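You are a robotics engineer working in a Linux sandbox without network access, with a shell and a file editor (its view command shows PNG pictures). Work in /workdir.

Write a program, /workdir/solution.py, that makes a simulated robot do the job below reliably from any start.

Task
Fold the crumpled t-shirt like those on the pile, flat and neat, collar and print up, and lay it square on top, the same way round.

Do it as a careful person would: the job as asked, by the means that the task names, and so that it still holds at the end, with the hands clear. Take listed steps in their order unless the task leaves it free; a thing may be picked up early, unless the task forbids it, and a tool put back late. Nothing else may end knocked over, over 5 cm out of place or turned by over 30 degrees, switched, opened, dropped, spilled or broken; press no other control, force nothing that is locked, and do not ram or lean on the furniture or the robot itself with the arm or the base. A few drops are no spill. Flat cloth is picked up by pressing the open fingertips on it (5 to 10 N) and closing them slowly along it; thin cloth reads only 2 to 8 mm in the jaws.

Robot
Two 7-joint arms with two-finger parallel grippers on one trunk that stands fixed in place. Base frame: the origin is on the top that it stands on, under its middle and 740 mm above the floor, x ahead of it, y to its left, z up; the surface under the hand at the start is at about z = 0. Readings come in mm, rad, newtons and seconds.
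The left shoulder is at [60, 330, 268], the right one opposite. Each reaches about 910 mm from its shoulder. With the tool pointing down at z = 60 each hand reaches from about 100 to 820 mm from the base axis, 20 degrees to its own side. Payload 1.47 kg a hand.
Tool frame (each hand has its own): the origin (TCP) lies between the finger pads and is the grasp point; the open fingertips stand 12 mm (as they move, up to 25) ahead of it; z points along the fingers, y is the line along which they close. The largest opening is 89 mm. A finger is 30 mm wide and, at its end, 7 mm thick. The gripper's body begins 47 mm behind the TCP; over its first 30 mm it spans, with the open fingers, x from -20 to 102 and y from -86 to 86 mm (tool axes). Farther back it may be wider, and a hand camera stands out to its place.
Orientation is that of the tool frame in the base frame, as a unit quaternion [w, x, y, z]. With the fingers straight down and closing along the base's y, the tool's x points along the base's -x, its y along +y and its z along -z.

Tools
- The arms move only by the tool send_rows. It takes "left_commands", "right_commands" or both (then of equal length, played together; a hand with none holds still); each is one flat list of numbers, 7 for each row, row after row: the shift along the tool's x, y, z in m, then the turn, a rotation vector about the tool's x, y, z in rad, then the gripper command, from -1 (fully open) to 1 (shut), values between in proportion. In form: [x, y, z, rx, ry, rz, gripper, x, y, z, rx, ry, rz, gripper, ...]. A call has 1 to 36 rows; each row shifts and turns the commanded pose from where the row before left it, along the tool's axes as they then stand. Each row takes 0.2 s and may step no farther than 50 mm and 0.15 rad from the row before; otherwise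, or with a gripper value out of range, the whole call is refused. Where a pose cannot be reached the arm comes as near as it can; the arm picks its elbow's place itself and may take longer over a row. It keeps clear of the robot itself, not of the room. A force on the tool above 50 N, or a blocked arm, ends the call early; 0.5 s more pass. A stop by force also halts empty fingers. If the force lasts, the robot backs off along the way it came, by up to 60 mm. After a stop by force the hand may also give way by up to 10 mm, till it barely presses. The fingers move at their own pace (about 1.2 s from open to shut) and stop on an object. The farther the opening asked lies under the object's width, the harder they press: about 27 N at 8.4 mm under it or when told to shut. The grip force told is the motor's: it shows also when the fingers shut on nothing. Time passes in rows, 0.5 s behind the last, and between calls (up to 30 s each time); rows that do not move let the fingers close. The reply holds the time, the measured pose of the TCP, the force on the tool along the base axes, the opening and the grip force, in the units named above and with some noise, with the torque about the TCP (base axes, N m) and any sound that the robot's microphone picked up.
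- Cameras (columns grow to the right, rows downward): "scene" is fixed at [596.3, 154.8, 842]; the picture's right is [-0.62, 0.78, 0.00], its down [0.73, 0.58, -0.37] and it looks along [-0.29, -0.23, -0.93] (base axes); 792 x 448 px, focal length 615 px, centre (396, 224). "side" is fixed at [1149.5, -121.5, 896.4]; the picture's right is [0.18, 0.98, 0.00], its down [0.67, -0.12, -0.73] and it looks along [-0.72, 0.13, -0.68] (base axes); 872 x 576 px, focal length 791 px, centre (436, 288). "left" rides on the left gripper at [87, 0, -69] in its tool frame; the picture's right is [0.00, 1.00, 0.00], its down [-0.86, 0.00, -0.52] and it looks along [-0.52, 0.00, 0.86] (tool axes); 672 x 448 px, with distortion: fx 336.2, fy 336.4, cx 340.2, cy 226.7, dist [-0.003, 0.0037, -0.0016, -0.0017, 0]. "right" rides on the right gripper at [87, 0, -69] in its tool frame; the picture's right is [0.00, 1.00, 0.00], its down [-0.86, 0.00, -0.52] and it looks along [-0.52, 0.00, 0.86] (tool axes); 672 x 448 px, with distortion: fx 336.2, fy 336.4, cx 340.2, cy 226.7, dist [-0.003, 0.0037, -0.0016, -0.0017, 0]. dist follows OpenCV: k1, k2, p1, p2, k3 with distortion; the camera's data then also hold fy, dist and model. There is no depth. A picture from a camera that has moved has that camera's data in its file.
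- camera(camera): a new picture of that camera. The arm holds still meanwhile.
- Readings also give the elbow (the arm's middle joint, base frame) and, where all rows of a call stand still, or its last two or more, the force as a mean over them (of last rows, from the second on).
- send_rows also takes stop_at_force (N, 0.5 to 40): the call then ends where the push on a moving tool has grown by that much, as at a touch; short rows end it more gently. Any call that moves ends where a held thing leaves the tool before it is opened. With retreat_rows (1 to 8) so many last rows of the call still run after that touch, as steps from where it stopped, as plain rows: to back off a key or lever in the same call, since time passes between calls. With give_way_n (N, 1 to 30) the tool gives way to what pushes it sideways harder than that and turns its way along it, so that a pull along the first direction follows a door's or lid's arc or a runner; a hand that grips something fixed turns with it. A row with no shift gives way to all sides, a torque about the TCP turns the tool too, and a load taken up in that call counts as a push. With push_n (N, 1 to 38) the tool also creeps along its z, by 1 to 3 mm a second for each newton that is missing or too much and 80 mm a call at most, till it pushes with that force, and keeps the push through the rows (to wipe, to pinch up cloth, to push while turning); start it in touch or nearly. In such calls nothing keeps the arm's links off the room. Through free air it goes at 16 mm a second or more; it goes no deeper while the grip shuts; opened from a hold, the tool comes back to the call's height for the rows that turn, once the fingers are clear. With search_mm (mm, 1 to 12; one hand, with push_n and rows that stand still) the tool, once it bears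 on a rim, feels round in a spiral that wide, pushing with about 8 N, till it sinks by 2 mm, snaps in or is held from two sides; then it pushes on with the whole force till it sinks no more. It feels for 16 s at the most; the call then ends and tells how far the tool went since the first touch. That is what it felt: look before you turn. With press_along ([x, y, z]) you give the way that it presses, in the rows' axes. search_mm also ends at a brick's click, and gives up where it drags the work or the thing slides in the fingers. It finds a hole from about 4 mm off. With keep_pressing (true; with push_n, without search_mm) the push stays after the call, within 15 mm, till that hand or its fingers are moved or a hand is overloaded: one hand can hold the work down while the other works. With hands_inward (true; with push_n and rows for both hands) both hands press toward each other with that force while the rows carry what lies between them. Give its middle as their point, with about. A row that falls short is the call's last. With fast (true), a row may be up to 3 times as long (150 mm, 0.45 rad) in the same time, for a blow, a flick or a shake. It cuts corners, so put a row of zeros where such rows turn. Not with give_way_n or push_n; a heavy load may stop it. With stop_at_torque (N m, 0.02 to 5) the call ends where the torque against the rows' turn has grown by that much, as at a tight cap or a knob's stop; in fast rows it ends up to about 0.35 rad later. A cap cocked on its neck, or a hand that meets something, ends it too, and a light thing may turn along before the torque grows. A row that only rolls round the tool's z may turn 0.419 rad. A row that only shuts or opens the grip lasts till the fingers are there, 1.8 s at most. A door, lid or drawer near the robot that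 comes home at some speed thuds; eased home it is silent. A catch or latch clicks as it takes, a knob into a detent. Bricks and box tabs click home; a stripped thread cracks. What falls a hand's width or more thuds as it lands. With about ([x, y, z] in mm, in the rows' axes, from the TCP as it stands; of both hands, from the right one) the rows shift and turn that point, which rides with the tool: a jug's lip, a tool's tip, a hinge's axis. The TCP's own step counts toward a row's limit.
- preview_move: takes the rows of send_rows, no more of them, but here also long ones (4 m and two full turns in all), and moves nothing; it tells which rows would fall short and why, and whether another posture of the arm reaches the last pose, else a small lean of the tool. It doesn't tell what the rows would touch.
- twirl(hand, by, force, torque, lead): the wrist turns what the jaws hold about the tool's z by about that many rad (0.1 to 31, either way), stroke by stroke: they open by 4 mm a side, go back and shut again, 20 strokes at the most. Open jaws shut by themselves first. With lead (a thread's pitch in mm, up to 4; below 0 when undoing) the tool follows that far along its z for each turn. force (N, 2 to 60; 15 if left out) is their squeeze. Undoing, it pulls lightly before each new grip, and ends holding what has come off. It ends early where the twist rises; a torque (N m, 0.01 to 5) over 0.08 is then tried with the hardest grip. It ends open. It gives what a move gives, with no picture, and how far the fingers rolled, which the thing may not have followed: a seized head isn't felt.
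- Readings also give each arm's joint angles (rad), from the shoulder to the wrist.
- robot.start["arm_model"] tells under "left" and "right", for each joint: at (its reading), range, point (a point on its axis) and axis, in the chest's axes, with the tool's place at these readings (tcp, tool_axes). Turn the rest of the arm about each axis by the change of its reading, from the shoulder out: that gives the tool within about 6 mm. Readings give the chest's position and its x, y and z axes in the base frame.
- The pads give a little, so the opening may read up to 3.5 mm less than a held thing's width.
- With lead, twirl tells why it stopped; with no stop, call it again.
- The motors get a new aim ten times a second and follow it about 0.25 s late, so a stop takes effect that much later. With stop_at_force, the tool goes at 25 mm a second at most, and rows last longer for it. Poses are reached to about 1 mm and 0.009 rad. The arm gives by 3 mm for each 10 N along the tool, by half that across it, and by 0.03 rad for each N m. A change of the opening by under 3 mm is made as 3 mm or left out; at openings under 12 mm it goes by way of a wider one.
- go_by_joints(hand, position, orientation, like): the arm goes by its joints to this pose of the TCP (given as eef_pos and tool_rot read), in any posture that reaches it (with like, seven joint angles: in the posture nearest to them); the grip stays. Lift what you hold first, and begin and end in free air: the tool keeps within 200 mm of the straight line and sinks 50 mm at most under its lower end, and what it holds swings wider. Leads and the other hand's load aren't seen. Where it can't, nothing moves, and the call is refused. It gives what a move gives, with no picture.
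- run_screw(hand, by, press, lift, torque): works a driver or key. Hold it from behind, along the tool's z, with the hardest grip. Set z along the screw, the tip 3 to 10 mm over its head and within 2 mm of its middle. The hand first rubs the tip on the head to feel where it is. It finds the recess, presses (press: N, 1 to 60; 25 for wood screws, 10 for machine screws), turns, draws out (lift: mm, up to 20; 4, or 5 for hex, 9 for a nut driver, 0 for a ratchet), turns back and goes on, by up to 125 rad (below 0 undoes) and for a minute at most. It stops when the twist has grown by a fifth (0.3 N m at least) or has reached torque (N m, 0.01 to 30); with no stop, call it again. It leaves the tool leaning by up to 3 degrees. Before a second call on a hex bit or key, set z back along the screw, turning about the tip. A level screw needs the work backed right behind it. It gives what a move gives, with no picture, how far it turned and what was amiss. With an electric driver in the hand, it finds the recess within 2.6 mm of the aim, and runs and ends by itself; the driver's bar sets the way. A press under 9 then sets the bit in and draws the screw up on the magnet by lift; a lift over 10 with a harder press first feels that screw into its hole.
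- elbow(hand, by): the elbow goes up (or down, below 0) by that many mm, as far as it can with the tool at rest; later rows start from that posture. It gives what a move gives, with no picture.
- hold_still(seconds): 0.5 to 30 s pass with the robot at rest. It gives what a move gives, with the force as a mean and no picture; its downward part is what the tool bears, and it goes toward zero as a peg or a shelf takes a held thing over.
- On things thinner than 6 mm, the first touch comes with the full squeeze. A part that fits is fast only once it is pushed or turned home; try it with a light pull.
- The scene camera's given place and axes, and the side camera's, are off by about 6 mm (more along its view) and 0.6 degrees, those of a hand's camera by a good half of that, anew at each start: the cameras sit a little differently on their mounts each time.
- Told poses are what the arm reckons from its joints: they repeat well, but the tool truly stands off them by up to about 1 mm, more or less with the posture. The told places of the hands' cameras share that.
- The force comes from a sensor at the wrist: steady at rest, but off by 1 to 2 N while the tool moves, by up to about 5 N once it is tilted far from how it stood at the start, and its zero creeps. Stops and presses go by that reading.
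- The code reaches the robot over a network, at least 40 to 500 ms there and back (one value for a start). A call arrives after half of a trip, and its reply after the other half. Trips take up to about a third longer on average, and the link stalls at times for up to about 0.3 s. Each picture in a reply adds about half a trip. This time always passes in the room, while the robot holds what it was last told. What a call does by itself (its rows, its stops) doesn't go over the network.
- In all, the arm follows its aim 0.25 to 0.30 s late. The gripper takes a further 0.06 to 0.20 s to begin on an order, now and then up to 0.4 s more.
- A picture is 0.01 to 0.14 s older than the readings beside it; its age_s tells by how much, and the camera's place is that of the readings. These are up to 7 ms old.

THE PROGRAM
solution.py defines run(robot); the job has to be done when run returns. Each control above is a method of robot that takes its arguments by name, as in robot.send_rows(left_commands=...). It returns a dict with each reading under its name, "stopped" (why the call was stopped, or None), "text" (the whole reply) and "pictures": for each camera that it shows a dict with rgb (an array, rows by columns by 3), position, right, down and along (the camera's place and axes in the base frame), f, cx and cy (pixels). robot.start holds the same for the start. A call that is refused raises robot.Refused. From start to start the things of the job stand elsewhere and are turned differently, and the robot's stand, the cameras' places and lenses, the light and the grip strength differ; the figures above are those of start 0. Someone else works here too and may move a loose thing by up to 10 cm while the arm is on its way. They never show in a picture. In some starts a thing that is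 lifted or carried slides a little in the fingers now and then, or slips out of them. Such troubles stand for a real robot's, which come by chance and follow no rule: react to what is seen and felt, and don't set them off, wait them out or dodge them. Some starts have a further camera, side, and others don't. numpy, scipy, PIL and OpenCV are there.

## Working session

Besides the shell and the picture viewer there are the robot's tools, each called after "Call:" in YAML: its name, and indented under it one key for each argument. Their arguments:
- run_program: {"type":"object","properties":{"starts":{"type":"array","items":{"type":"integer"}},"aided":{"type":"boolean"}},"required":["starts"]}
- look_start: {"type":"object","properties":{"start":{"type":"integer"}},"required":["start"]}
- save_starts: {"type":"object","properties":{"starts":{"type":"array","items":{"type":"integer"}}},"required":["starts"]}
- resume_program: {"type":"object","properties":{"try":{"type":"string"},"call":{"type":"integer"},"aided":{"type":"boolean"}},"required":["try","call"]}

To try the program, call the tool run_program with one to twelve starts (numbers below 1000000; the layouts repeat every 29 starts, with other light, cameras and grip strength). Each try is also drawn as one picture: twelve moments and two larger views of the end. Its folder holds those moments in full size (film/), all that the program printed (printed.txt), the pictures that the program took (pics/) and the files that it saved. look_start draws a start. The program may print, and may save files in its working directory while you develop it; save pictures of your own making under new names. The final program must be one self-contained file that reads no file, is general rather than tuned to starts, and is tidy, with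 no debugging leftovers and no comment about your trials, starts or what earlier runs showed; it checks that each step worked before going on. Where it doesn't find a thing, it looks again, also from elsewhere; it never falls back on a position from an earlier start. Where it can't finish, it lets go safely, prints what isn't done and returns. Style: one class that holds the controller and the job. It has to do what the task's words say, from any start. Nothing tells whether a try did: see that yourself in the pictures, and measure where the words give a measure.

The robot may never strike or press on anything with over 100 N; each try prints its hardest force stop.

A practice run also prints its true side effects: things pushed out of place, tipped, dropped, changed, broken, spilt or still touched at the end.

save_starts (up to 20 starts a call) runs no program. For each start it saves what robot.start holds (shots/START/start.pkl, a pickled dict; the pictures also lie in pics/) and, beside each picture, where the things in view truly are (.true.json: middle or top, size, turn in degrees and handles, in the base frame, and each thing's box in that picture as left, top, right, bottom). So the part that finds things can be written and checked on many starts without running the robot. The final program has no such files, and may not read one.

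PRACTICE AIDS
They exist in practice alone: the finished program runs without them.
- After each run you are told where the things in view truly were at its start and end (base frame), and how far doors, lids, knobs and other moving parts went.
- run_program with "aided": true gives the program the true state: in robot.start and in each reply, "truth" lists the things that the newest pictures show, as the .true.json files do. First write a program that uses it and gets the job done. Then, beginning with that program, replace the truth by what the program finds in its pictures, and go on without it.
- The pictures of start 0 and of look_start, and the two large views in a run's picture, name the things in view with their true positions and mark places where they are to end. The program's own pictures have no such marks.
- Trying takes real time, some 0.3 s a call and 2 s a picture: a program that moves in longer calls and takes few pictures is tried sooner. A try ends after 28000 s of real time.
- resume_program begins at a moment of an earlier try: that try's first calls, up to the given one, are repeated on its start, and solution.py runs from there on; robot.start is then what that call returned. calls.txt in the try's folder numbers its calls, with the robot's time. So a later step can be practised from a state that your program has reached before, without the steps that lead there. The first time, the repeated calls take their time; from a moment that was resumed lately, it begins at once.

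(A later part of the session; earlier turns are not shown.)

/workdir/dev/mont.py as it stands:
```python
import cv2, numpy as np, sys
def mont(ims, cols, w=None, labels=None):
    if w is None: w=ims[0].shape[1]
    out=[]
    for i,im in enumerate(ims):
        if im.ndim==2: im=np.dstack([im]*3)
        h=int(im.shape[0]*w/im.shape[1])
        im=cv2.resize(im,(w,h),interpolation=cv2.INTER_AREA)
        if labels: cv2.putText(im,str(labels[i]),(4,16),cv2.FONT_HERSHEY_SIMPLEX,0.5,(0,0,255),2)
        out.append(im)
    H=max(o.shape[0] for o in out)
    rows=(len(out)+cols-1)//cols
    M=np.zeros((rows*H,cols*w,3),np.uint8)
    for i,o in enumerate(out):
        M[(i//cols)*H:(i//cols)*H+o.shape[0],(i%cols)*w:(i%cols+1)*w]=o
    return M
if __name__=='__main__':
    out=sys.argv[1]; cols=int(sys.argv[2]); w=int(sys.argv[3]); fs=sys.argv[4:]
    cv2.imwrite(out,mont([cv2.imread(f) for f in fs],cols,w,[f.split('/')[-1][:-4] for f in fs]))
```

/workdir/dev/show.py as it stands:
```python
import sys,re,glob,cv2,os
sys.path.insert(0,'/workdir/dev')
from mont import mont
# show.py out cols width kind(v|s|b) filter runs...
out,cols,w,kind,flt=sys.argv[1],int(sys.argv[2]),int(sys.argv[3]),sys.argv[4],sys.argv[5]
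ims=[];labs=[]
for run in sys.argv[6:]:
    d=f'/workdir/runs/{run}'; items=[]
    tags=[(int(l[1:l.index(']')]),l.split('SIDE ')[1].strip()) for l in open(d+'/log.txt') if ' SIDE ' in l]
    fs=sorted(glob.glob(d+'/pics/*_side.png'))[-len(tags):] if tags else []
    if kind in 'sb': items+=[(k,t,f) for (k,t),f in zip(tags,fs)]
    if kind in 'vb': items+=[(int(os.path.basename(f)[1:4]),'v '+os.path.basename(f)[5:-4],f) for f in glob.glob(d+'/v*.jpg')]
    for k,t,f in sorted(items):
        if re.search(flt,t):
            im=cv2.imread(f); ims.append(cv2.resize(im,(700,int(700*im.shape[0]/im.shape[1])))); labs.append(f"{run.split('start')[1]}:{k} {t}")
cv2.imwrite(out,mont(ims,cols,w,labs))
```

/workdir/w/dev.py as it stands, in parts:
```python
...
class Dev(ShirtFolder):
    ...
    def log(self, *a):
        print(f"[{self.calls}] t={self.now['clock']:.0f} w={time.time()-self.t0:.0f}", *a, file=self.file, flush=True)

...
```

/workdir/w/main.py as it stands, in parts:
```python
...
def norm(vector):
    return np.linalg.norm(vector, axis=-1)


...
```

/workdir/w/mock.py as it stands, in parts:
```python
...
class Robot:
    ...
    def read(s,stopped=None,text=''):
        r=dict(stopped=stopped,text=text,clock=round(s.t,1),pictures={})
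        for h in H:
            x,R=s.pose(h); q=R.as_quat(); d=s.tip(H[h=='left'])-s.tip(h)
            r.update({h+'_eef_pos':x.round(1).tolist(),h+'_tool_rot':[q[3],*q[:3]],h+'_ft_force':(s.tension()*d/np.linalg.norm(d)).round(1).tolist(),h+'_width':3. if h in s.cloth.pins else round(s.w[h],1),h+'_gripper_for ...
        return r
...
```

View /tmp/a.png

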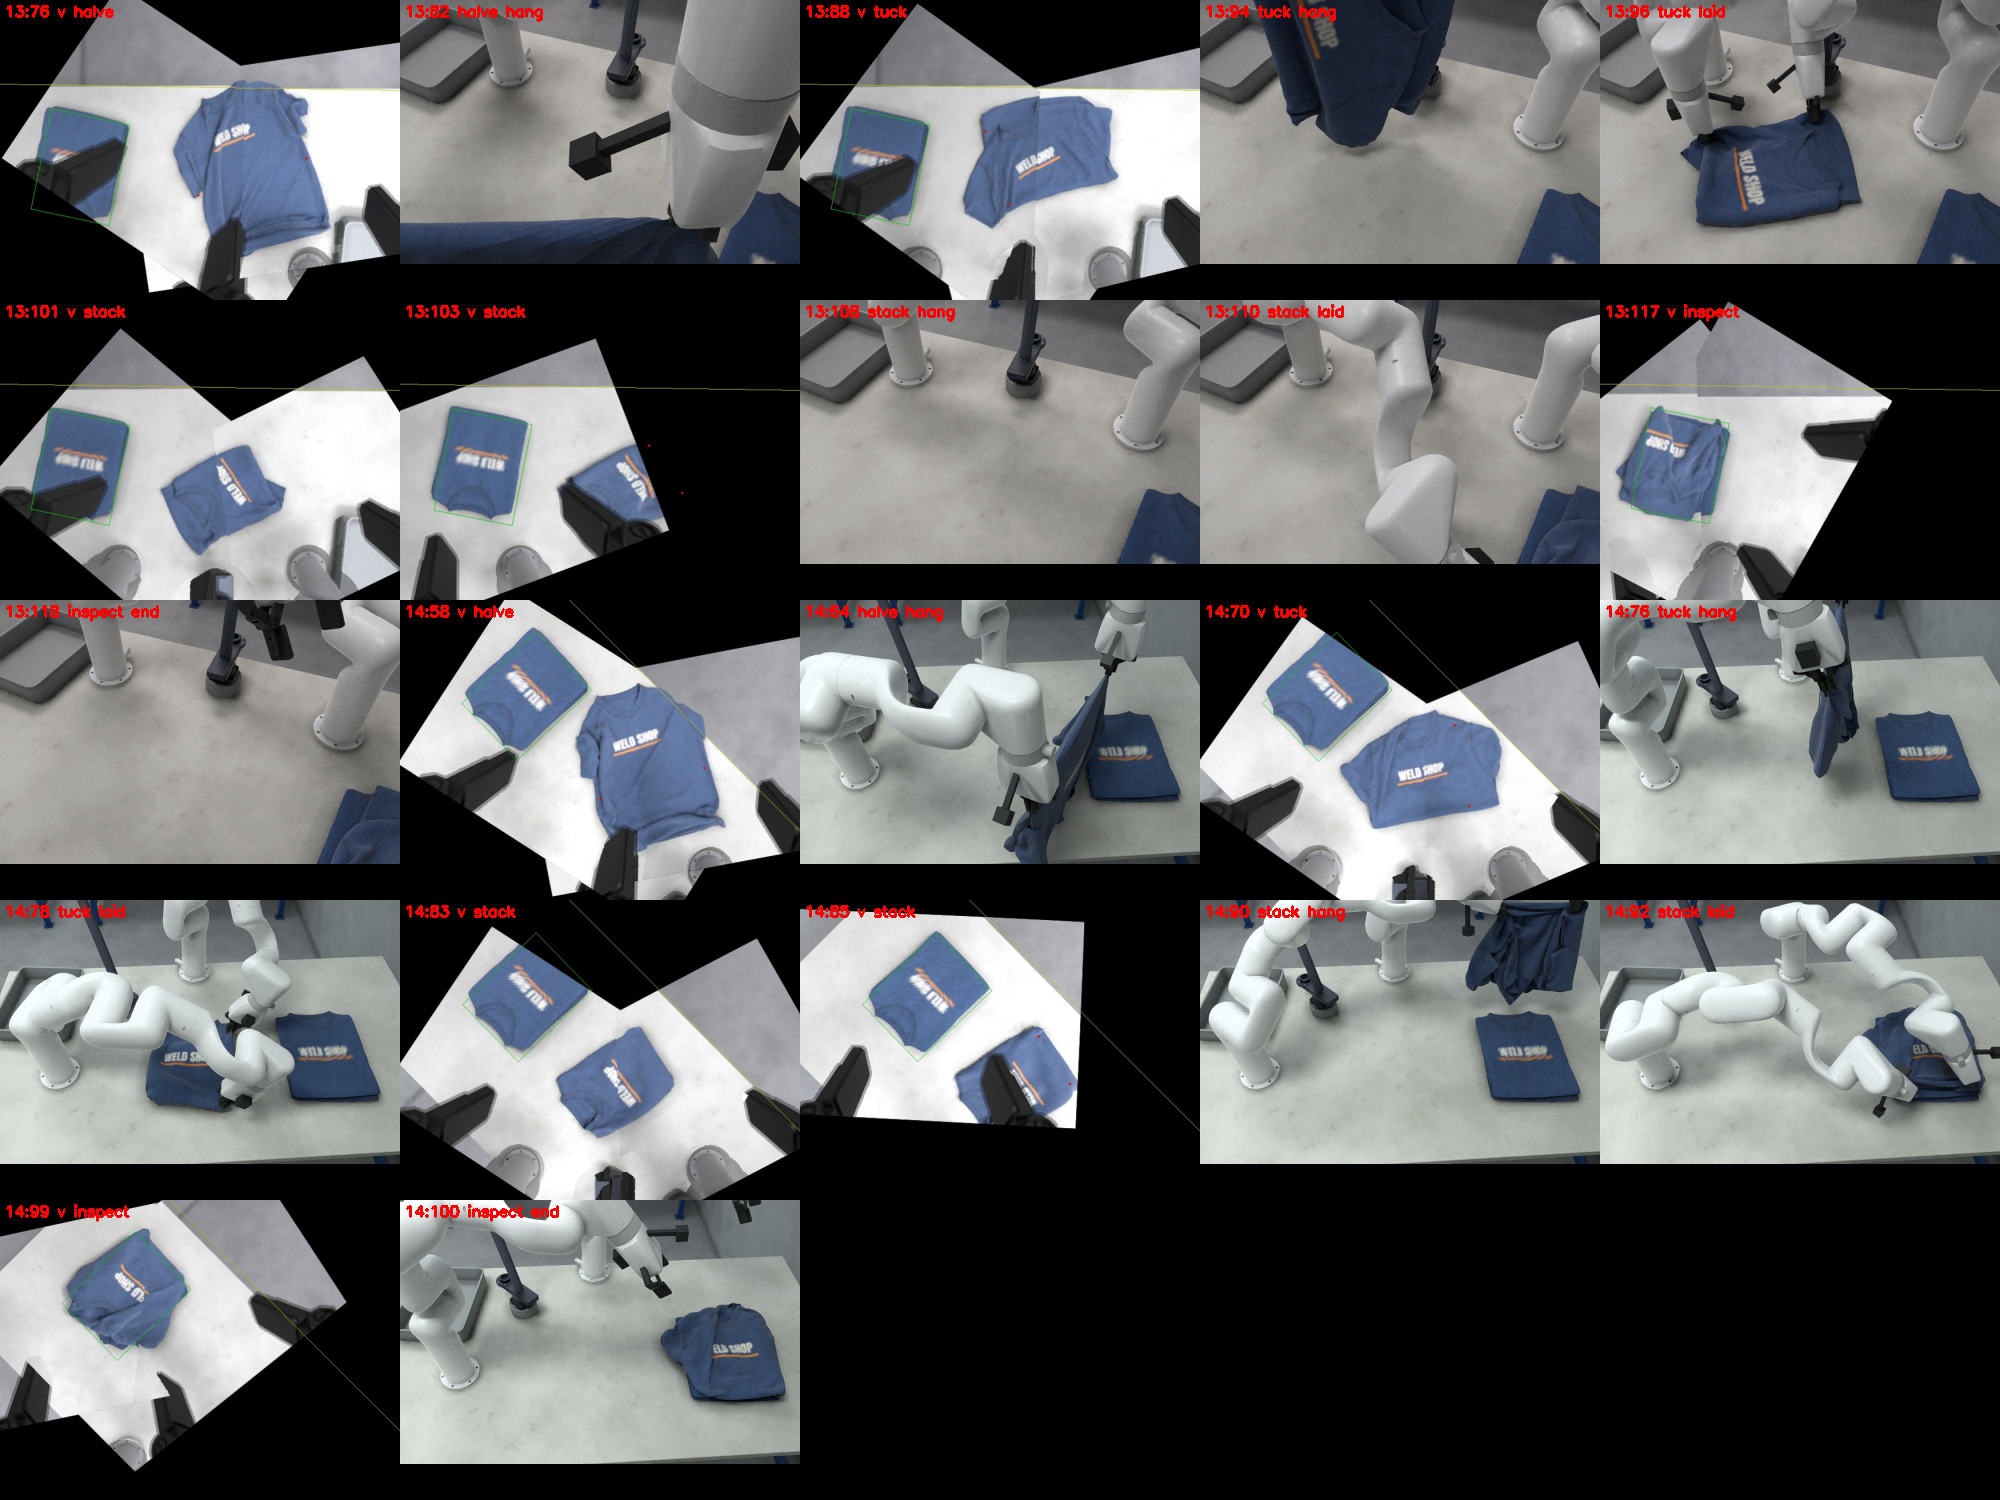

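View /tmp/b.png

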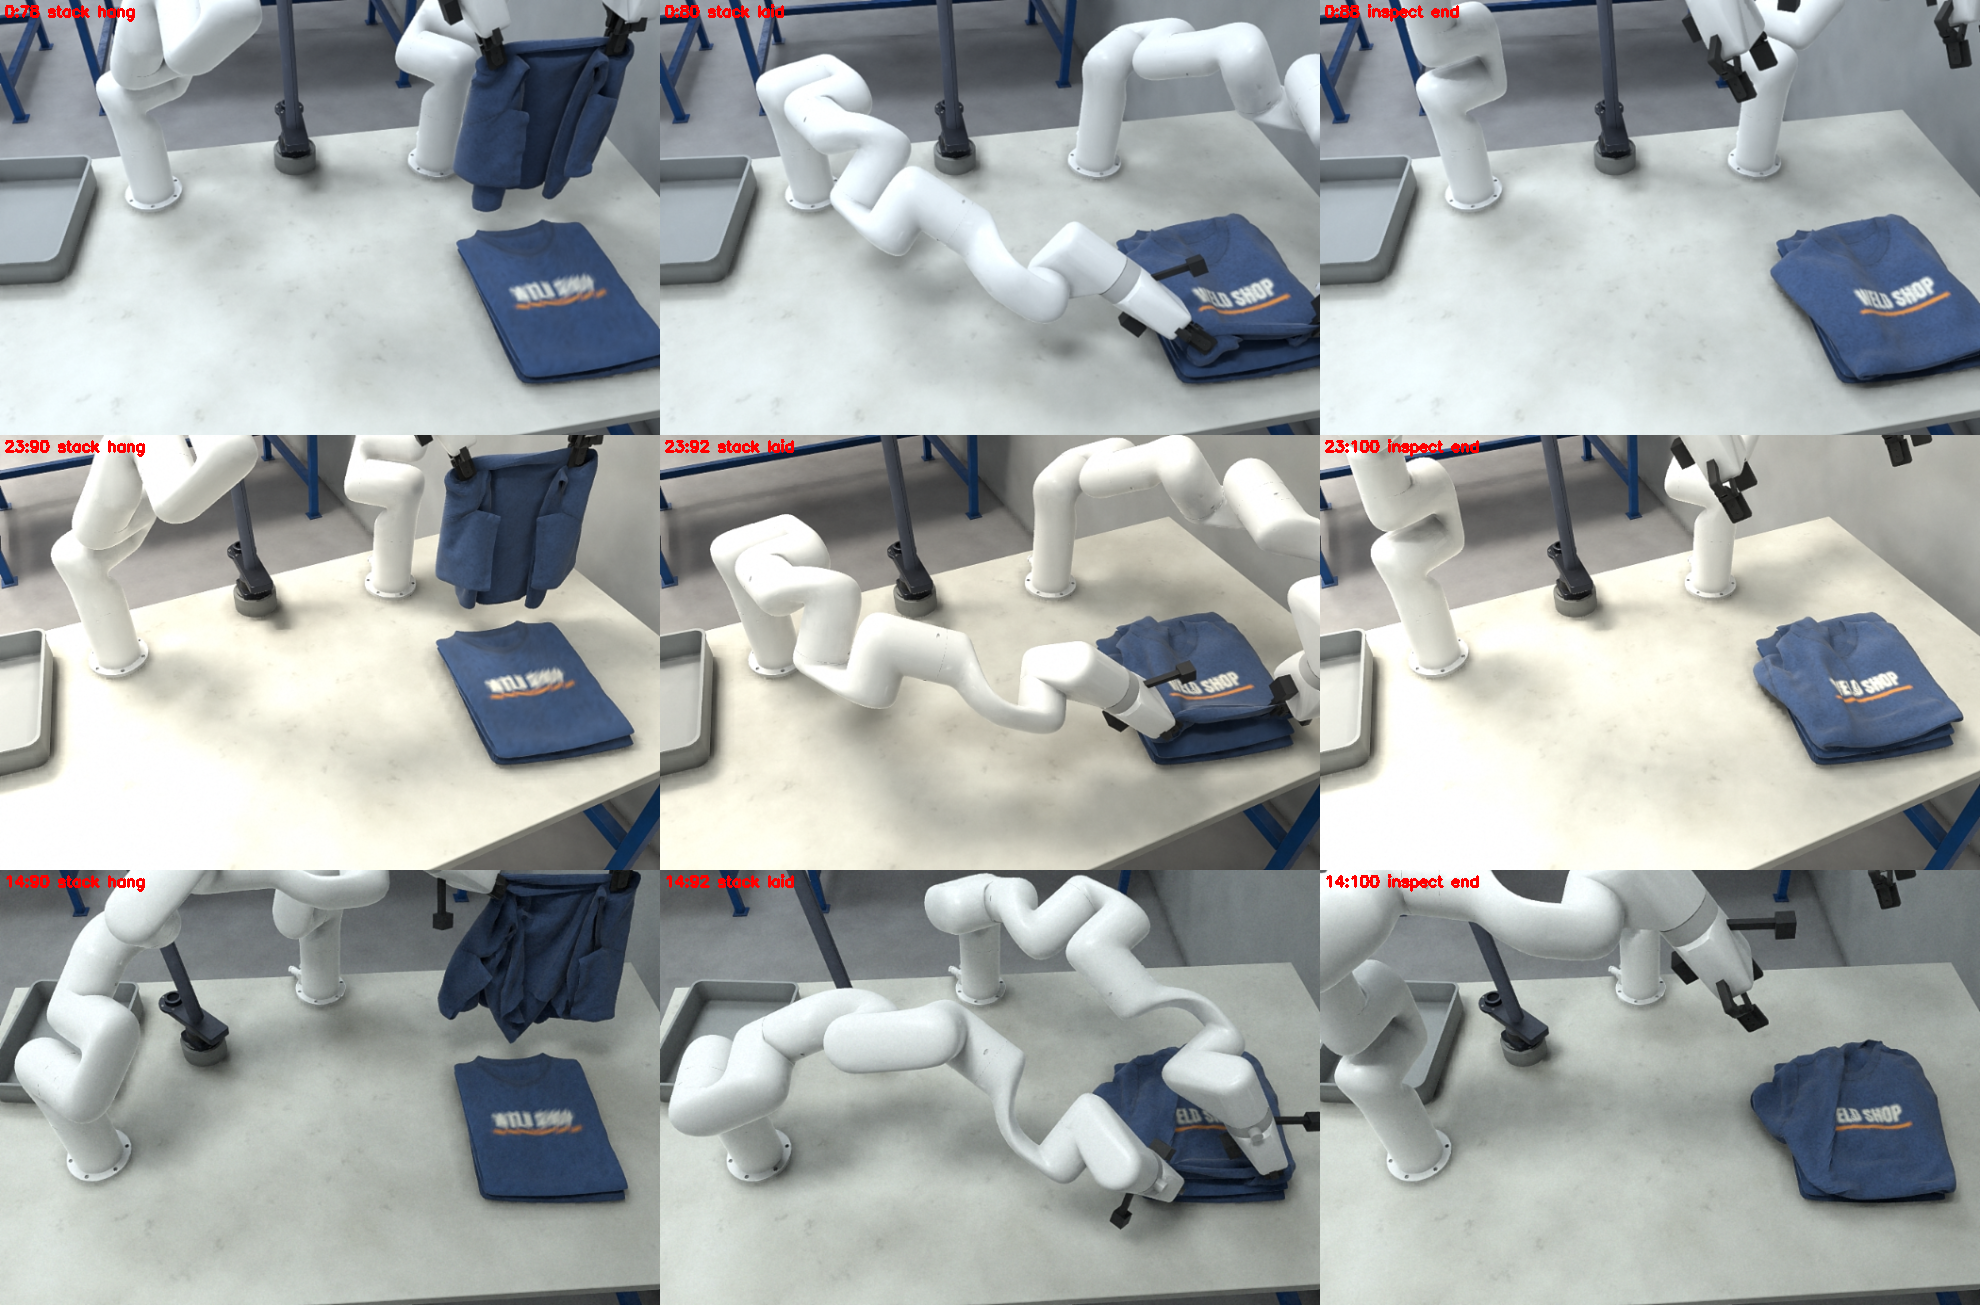

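```bash
cd /workdir; cat > /tmp/h.py <<'E'
import glob,re,json,sys,numpy as np
N=['H0','H1','S2','S3','N']
for f in sorted(glob.glob(f'runs/{sys.argv[1]}_*/log.txt'),key=lambda f:int(f.split('start')[1].split('/')[0])):
    if len(sys.argv)>2 and f.split('start')[1].split('/')[0] not in sys.argv[2:]: continue
    L=open(f).read().split('\n'); print(f); tips={}; w={}; T=None; stage=''
    for i,l in enumerate(L):
        m=re.findall(r'\|(\w) \[(-?\d+), (-?\d+), (-?\d+).*?\] w=([\d.]+)',l)
        for h,x,y,z,ww in m: tips[h]=np.array([int(x),int(y),int(z)]); w[h]=float(ww)
        if ' truth ' in l:
            c=json.loads(l[l.index('[['):l.index(']]')+2]); n=json.loads(l[l.index(']]')+3:l.index('{')]); T=np.array(c+[n])
        def near(p,flat=False):
            d=np.linalg.norm((T-p)[:,:2 if flat else 3],axis=1); k=np.argsort(d); return f'{N[k[0]]}:{d[k[0]]:.0f}/{N[k[1]]}:{d[k[1]]:.0f}'
        head=l.split(' w=')[0]
        if '=====' in l: stage=l.split()[-1]
        if 'PINCH' in l and stage not in ('halve','tuck','stack'):
            print('  ',head,'pinch',*[f"{h} {x},{y} {near(np.array([int(x),int(y),0]))}" for h,x,y in re.findall(r"'(\w)': \((-?\d+), (-?\d+)\)",l.split('}')[0])])
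        if 'SIDE' in l and 'hang' in l and stage not in ('halve','tuck','stack'): print('  ',head,'  HANG',*[f'{h} {near(tips[h])} w={w[h]}' for h in 'lr'],'span %.0f'%np.linalg.norm(tips['l']-tips['r']),'z',*T[:,2])
        if 'FAILED' in l and 'FAILED' not in ''.join(L[i-3:i]) or '====' in l and 'lay_out' not in l and 'survey' not in l: print('  ',l[:110])
        if 'PRINTS' in l and stage in ('open_out','change_hands'): print('  ',head,l[l.index('PRINTS'):][:100])
E
python3 /tmp/h.py 015 0 2 5 6 8 10
```

```text
runs/015_start0/log.txt
   [4] t=8 w=14 ===== open_out
   [10] t=28 pinch r 585,-42 S2:12/N:51
   [17] t=54 pinch l 693,-56 H0:33/S3:36
   [23] t=78   HANG l S3:30/N:340 w=3.5 r S2:20/N:314 w=6.1 span 620 z 31 42 513 532 428
   [31] t=95 pinch l 628,251 H0:18/S3:368 r 728,-144 H1:34/S2:350
   [37] t=118   HANG l H0:17/H1:366 w=3.5 r H1:44/H0:393 w=1.6 span 393 z 711 668 145 150 45
   [40] t=122 PRINTS [[(519, -104), '14.2deg']]
   [43] t=130 w=2147 ===== halve
   [55] t=162 w=2473 ===== tuck
   [68] t=198 w=2957 ===== stack
   [82] t=236 w=3623 ===== inspect
runs/015_start2/log.txt
   [4] t=8 w=14 ===== open_out
   [10] t=28 pinch r 293,-100 S3:17/H0:33
   [17] t=56 pinch l 187,-43 H1:32/S2:116
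   [23] t=78   HANG l H1:21/H0:341 w=5.6 r S3:11/N:334 w=3.6 span 655 z 276 512 89 518 223
   [29] t=89 pinch l 601,195 S2:38/H0:208
   [35] t=117   HANG l S2:32/N:333 w=4.3 r S3:9/N:358 w=3.6 span 630 z 55 28 529 525 391
   [43] t=135 pinch l 392,406 H1:25/S2:359 r 258,32 H0:13/S3:276
   [49] t=166   HANG l H1:20/H0:416 w=1.5 r H0:13/H1:419 w=4.1 span 421 z 701 715 165 195 64
   [52] t=171 PRINTS []
   [52] t=171 w=2851 ===== change_hands
   [54] t=177   HANG l H1:18/H0:334 w=1.5 r H0:15/H1:340 w=3.2 span 341 z 681 703 144 190 51
   [60] t=192 pinch l 179,92 H0:32/S3:136 r 493,170 H1:34/S2:227
   [66] t=216   HANG l H0:30/H1:309 w=5.2 r H1:28/H0:305 w=4.3 span 308 z 706 716 197 217 111
   [69] t=221 PRINTS [[(518, 150), '-15.2deg']]
   [72] t=230 w=3701 ===== halve
   [75] t=234 w=3729 FAILED the shirt doesn't lie flat
   [76] t=234 w=3731 ===== recover
runs/015_start5/log.txt
   [4] t=7 w=13 ===== open_out
   [10] t=28 pinch r 375,-21 H1:32/H0:82
   [17] t=50 pinch l 390,120 S3:31/N:204
   [23] t=68   HANG l S3:25/N:336 w=4.0 r H1:27/H0:403 w=4.4 span 718 z 249 523 83 520 224
   [29] t=78 pinch l 501,-129 S2:39/H0:112
   [35] t=98   HANG l S2:31/N:318 w=3.6 r H1:38/H0:345 w=4.0 span 496 z 261 576 570 1 277
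   [41] t=109 pinch l 390,425 S3:96/H0:266
   [47] t=129   HANG l S3:89/N:346 w=4.0 r H1:38/H0:388 w=4.0 span 651 z 268 521 65 457 194
   [53] t=141 pinch r 364,-236 S2:30/H1:41
   [59] t=161   HANG l S3:90/N:350 w=4.0 r S2:26/N:344 w=4.0 span 609 z 111 39 531 454 365
   [65] t=173 pinch l 351,-245 H1:82/S2:132
   [71] t=179 w=2951 FAILED a hand fell short of its goal
   [73] t=179 w=2960 ===== recover
   [75] t=182 w=2992 ===== open_out
   [80] t=196 pinch l 392,-27 S3:25/H0:27
   [87] t=216 pinch r 417,-116 S2:26/N:246
   [93] t=234   HANG l S3:13/H0:24 w=5.2 r S2:27/N:300 w=6.8 span 640 z 511 211 513 522 466
   [99] t=244 pinch r 376,-57 H1:34/N:83
   [105] t=264   HANG l S3:16/H0:28 w=5.2 r N:215/S3:354 w=2.8 span 353 z 566 177 196 585 388
   [111] t=275 pinch r 423,-29 H1:33/S3:226
   [117] t=295   HANG l S3:18/H0:23 w=4.0 r H1:51/S3:381 w=3.2 span 385 z 577 596 59 580 232
   [123] t=306 pinch l 560,26 S2:43/H1:278
   [129] t=324   HANG l S2:36/N:340 w=4.0 r H1:35/H0:407 w=3.2 span 452 z 300 691 700 63 357
   [132] t=328 PRINTS []
   [132] t=328 w=4992 ===== change_hands
   [134] t=334   HANG l S2:39/H1:307 w=4.0 r H1:40/S2:333 w=2.8 span 339 z 281 667 661 38 370
runs/015_start6/log.txt
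   [4] t=8 w=14 ===== open_out
   [10] t=29 pinch r 429,117 S3:46/H0:65
   [17] t=53 pinch l 401,114 N:27/S3:98
   [23] t=75   HANG l N:31/S2:295 w=3.3 r H1:47/H0:335 w=4.0 span 563 z 254 557 324 286 565
   [29] t=87 pinch l 417,85 H0:22/H1:116
   [32] t=104 w=1875 FAILED the cloth left the left hand
   [34] t=104 w=1885 ===== recover
   [36] t=108 w=1917 ===== open_out
   [40] t=120 pinch l 466,-1 N:54/S3:108
   [47] t=144 pinch r 291,74 H1:47/H0:55
   [53] t=165   HANG l N:40/S3:274 w=4.3 r H1:41/H0:165 w=5.0 span 604 z 368 495 179 292 505
   [59] t=176 pinch r 308,79 H1:140/S2:171
   [65] t=197   HANG l N:39/S3:270 w=4.3 r H1:249/H0:281 w=3.6 span 365 z 312 345 230 345 568
   [71] t=208 pinch r 355,181 S3:71/N:72
   [75] t=212 w=3581 FAILED a hand fell short of its goal
   [77] t=212 w=3593 ===== recover
   [79] t=216 w=3639 FAILED a move was stopped: stopped in row 2 (left hand): the arm was blocked; the commanded 
runs/015_start8/log.txt
   [4] t=7 w=14 ===== open_out
   [10] t=27 pinch r 321,9 H1:19/H0:71
   [17] t=49 pinch l 313,43 S3:93/N:144
   [20] t=64 w=1150 FAILED the cloth left the left hand
   [22] t=64 w=1160 ===== recover
   [24] t=68 w=1200 ===== open_out
   [28] t=82 pinch l 376,-62 S3:91/N:117
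   [35] t=104 pinch r 549,-114 H1:5/S2:79
   [41] t=130   HANG l N:141/S3:157 w=3.6 r H1:183/S2:331 w=3.2 span 550 z 153 411 302 437 465
   [46] t=140 w=2327 FAILED a hand fell short of its goal
   [48] t=140 w=2335 ===== recover
   [50] t=144 w=2359 ===== open_out
   [52] t=146 w=2387 FAILED a move was stopped: stopped in row 3 (left hand): the force on the tool passed its li
   [54] t=146 w=2397 ===== recover
   [56] t=149 w=2427 ===== open_out
   [60] t=162 pinch r 521,9 H1:51/H0:76
   [67] t=185 pinch l 434,89 N:39/S3:152
   [73] t=205   HANG l N:33/S3:294 w=4.0 r H0:172/H1:306 w=2.9 span 642 z 377 255 236 288 532
   [79] t=215 pinch l 413,-105 H1:111/H0:176
   [82] t=227 w=3728 FAILED a move was stopped: stopped in row 14 (left hand): the force on the tool passed its l
   [84] t=227 w=3739 ===== recover
runs/015_start10/log.txt
   [4] t=7 w=12 ===== open_out
   [10] t=25 pinch r 442,53 N:47/H1:53
   [17] t=47 pinch l 469,-11 H0:21/H1:59
   [23] t=68   HANG l H0:33/H1:344 w=6.7 r N:40/S3:269 w=6.4 span 562 z 577 256 316 357 568
   [29] t=80 pinch l 471,-24 S2:37/N:136
   [36] t=102 w=2073 FAILED a move was stopped: stopped in row 1 (left hand): the arm was blocked (arm near the o
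   [38] t=102 w=2081 ===== recover
   [41] t=105 w=2150 FAILED go_by_joints was refused: it found no way there; nothing moved
```

```bash
cd /workdir; python3 /tmp/h.py 015 13 14 17 19 21 23
```

```text
runs/015_start13/log.txt
   [7] t=12 w=20 ===== open_out
   [13] t=32 pinch r 483,-49 S2:37/N:57
   [20] t=54 pinch l 518,68 H0:31/H1:255
   [26] t=74   HANG l H0:33/H1:389 w=4.0 r S2:37/N:45 w=4.4 span 650 z 540 227 508 215 503
   [32] t=84 pinch l 484,-139 N:108/S3:135
   [33] t=89 w=1595 FAILED a move was stopped: stopped in row 19 (left hand): the force on the tool passed its li
   [35] t=89 w=1612 ===== recover
   [37] t=93 w=1670 ===== open_out
   [42] t=111 pinch l 534,-259 H0:49/S3:195
   [49] t=134 pinch r 476,-176 S2:28/N:104
   [55] t=154   HANG l H0:50/H1:429 w=2.9 r S2:35/N:212 w=8.5 span 657 z 503 208 540 159 327
   [61] t=164 pinch r 472,4 H1:10/S3:38
   [67] t=186   HANG l H0:44/H1:396 w=2.3 r H1:28/H0:416 w=2.9 span 417 z 656 704 134 222 70
   [70] t=191 PRINTS [[(504, -57), '18.3deg']]
   [73] t=199 w=3326 ===== halve
   [85] t=231 w=3786 ===== tuck
   [98] t=266 w=4118 ===== stack
   [112] t=304 w=4464 ===== inspect
runs/015_start14/log.txt
   [4] t=7 w=14 ===== open_out
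   [10] t=26 pinch r 461,18 S2:34/N:123
   [17] t=48 pinch l 532,46 H0:42/S3:101
   [23] t=69   HANG l H0:42/H1:396 w=5.2 r S2:35/N:334 w=6.0 span 665 z 554 246 512 83 216
   [29] t=79 pinch l 537,164 S3:36/H1:130
   [35] t=99   HANG l S3:36/N:335 w=3.6 r S2:35/N:350 w=5.6 span 612 z 44 81 533 532 376
   [43] t=114 pinch l 383,373 H0:40/S3:322 r 300,-12 H1:29/S2:230
   [49] t=140   HANG l H0:46/H1:389 w=4.1 r H1:47/H0:384 w=2.8 span 392 z 734 654 187 201 81
   [52] t=144 PRINTS [[(482, -85), '17.0deg']]
   [55] t=151 w=2511 ===== halve
   [67] t=183 w=3007 ===== tuck
   [80] t=222 w=3573 ===== stack
   [94] t=260 w=3984 ===== inspect
runs/015_start17/log.txt
   [4] t=7 w=12 ===== open_out
   [10] t=25 pinch r 612,-24 S2:21/N:56
   [17] t=50 pinch l 738,-70 H0:50/H1:89
   [23] t=71   HANG l H0:44/H1:423 w=5.6 r S2:28/N:279 w=6.4 span 687 z 518 228 506 113 270
   [29] t=82 pinch l 490,103 S3:32/H1:52
   [35] t=104   HANG l S3:24/N:331 w=3.6 r S2:29/N:297 w=6.0 span 562 z 101 167 575 590 451
   [41] t=115 pinch l 364,125 H1:17/S2:203
   [47] t=133   HANG l H1:39/S2:422 w=6.8 r S2:31/N:260 w=5.2 span 407 z 271 658 669 117 440
   [50] t=137 PRINTS []
   [50] t=137 w=2714 ===== change_hands
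   [52] t=143   HANG l H1:50/S2:363 w=6.0 r S2:30/N:272 w=4.8 span 341 z 274 672 669 90 424
   [58] t=154 pinch l 535,-200 S2:14/N:214 r 149,-78 H1:32/H0:128
   [64] t=180   HANG l S2:10/N:296 w=6.0 r H1:36/H0:321 w=3.2 span 418 z 397 696 697 141 400
   [67] t=184 PRINTS []
   [67] t=184 w=3474 FAILED the shirt doesn't come to lie with its print up
   [68] t=184 w=3485 ===== recover
   [70] t=188 w=3552 ===== open_out
   [74] t=201 pinch r 418,-71 H0:85/H1:118
   [81] t=226 pinch l 490,-6 S2:53/N:117
   [87] t=244   HANG l S2:41/N:304 w=4.4 r H0:84/H1:390 w=3.6 span 639 z 450 222 530 110 249
   [93] t=254 pinch l 532,-108 S3:31/H1:125
   [99] t=277   HANG l S3:28/N:333 w=4.0 r H0:74/H1:374 w=3.6 span 405 z 620 322 67 720 362
   [102] t=281 PRINTS []
   [102] t=281 w=4597 ===== change_hands
   [104] t=287   HANG l S3:27/N:339 w=4.0 r H0:81/S3:330 w=3.6 span 340 z 614 303 49 690 357
   [110] t=298 pinch l 519,-189 H0:7/H1:125 r 161,-54 S3:49/N:193
   [116] t=323   HANG l H0:23/N:358 w=6.0 r S3:44/N:203 w=4.0 span 373 z 678 305 189 651 520
   [119] t=327 PRINTS []
   [119] t=327 w=5054 FAILED the shirt doesn't come to lie with its print up
   [120] t=327 w=5061 ===== recover
runs/015_start19/log.txt
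   [4] t=8 w=14 ===== open_out
   [10] t=31 pinch r 323,-79 S2:41/N:123
   [17] t=53 pinch l 286,170 H0:37/S3:232
   [23] t=74   HANG l H0:32/H1:398 w=4.9 r S2:25/N:248 w=4.1 span 713 z 531 240 504 139 312
   [29] t=85 pinch l 463,515 H0:55/H1:162
   [35] t=111   HANG l H0:3/S3:331 w=5.1 r S2:26/N:233 w=4.1 span 631 z 526 247 508 225 358
   [41] t=121 pinch l 501,463 S3:11/H1:92
   [47] t=153   HANG l H0:101/H1:330 w=3.2 r S2:26/N:246 w=4.1 span 597 z 467 237 504 91 302
   [53] t=164 pinch r 543,85 S3:20/H1:107
   [59] t=187   HANG l H0:113/H1:276 w=3.2 r S3:61/H1:316 w=1.9 span 419 z 619 488 92 637 313
   [62] t=191 PRINTS []
   [62] t=191 w=3707 ===== change_hands
   [64] t=200   HANG l H0:114/H1:265 w=2.7 r S3:62/H1:319 w=1.6 span 337 z 609 455 74 629 322
   [70] t=213 pinch l 257,38 S3:30/N:156 r 622,118 H0:93/H1:234
   [76] t=232   HANG l S3:20/N:302 w=5.1 r H0:38/H1:239 w=5.7 span 395 z 681 476 107 700 393
   [79] t=237 PRINTS []
   [79] t=237 w=4192 FAILED the shirt doesn't come to lie with its print up
   [80] t=237 w=4201 ===== recover
runs/015_start21/log.txt
   [4] t=8 w=13 ===== open_out
   [10] t=30 pinch r 367,50 H0:49/H1:55
   [17] t=54 pinch l 306,23 S3:20/N:96
   [23] t=77   HANG l S3:5/H0:316 w=5.1 r H1:61/H0:289 w=4.8 span 572 z 491 579 112 587 279
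   [29] t=90 pinch l 679,380 N:32/S3:131
   [35] t=118   HANG l N:28/S3:318 w=2.7 r H1:72/H0:280 w=4.8 span 611 z 384 514 239 232 525
   [41] t=130 pinch l 495,-60 S2:36/H1:75
   [47] t=157   HANG l H0:175/N:212 w=3.7 r H1:74/H0:273 w=4.8 span 346 z 457 572 367 247 384
   [53] t=170 pinch r 243,108 N:61/S3:66
   [59] t=195   HANG l N:232/S2:250 w=2.0 r S3:119/N:152 w=5.1 span 345 z 74 101 356 473 511
   [65] t=207 pinch l 529,18 H0:82/N:244
   [71] t=234   HANG l H0:92/H1:320 w=4.4 r N:104/S3:121 w=4.8 span 442 z 637 374 348 577 631
   [74] t=239 PRINTS []
   [74] t=239 w=4189 ===== change_hands
   [76] t=246   HANG l H0:88/N:287 w=4.1 r N:114/S3:125 w=4.1 span 340 z 612 366 313 568 598
   [82] t=259 pinch l 522,-208 S3:108/N:122 r 188,-63 H0:55/H1:143
   [88] t=285   HANG l S3:117/N:156 w=6.5 r H0:38/H1:204 w=6.1 span 417 z 674 499 327 580 558
   [91] t=290 PRINTS []
   [91] t=290 w=4688 FAILED the shirt doesn't come to lie with its print up
   [92] t=290 w=4697 ===== recover
runs/015_start23/log.txt
   [4] t=7 w=15 ===== open_out
   [10] t=26 pinch r 251,-99 S2:30/H1:54
   [17] t=55 pinch l 225,-1 H0:40/S3:122
   [23] t=75   HANG l H0:43/H1:404 w=4.0 r S2:23/N:333 w=4.3 span 717 z 517 257 509 106 231
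   [29] t=84 pinch l 596,199 S3:20/H1:122
   [35] t=110   HANG l S3:21/N:355 w=3.2 r S2:23/N:347 w=4.3 span 641 z 23 46 508 543 390
   [43] t=123 pinch l 693,207 H0:22/S3:222 r 685,-196 H1:42/S2:306
   [49] t=145   HANG l H0:23/H1:384 w=5.2 r H1:38/H0:415 w=2.9 span 417 z 714 710 161 178 65
   [52] t=149 PRINTS [[(520, -79), '13.2deg']]
   [55] t=156 w=2474 ===== halve
   [67] t=186 w=2842 ===== tuck
   [80] t=219 w=3307 ===== stack
   [94] t=251 w=3845 ===== inspect
```

```bash
cd /workdir; python3 dev/show.py /tmp/a.png 7 285 b "open_out|change|lay_out" 015_start5 015_start6; python3 dev/show.py /tmp/b.png 7 285 b "open_out|change|lay_out" 015_start21 015_start8 015_start10
```

```text
(no output)
```

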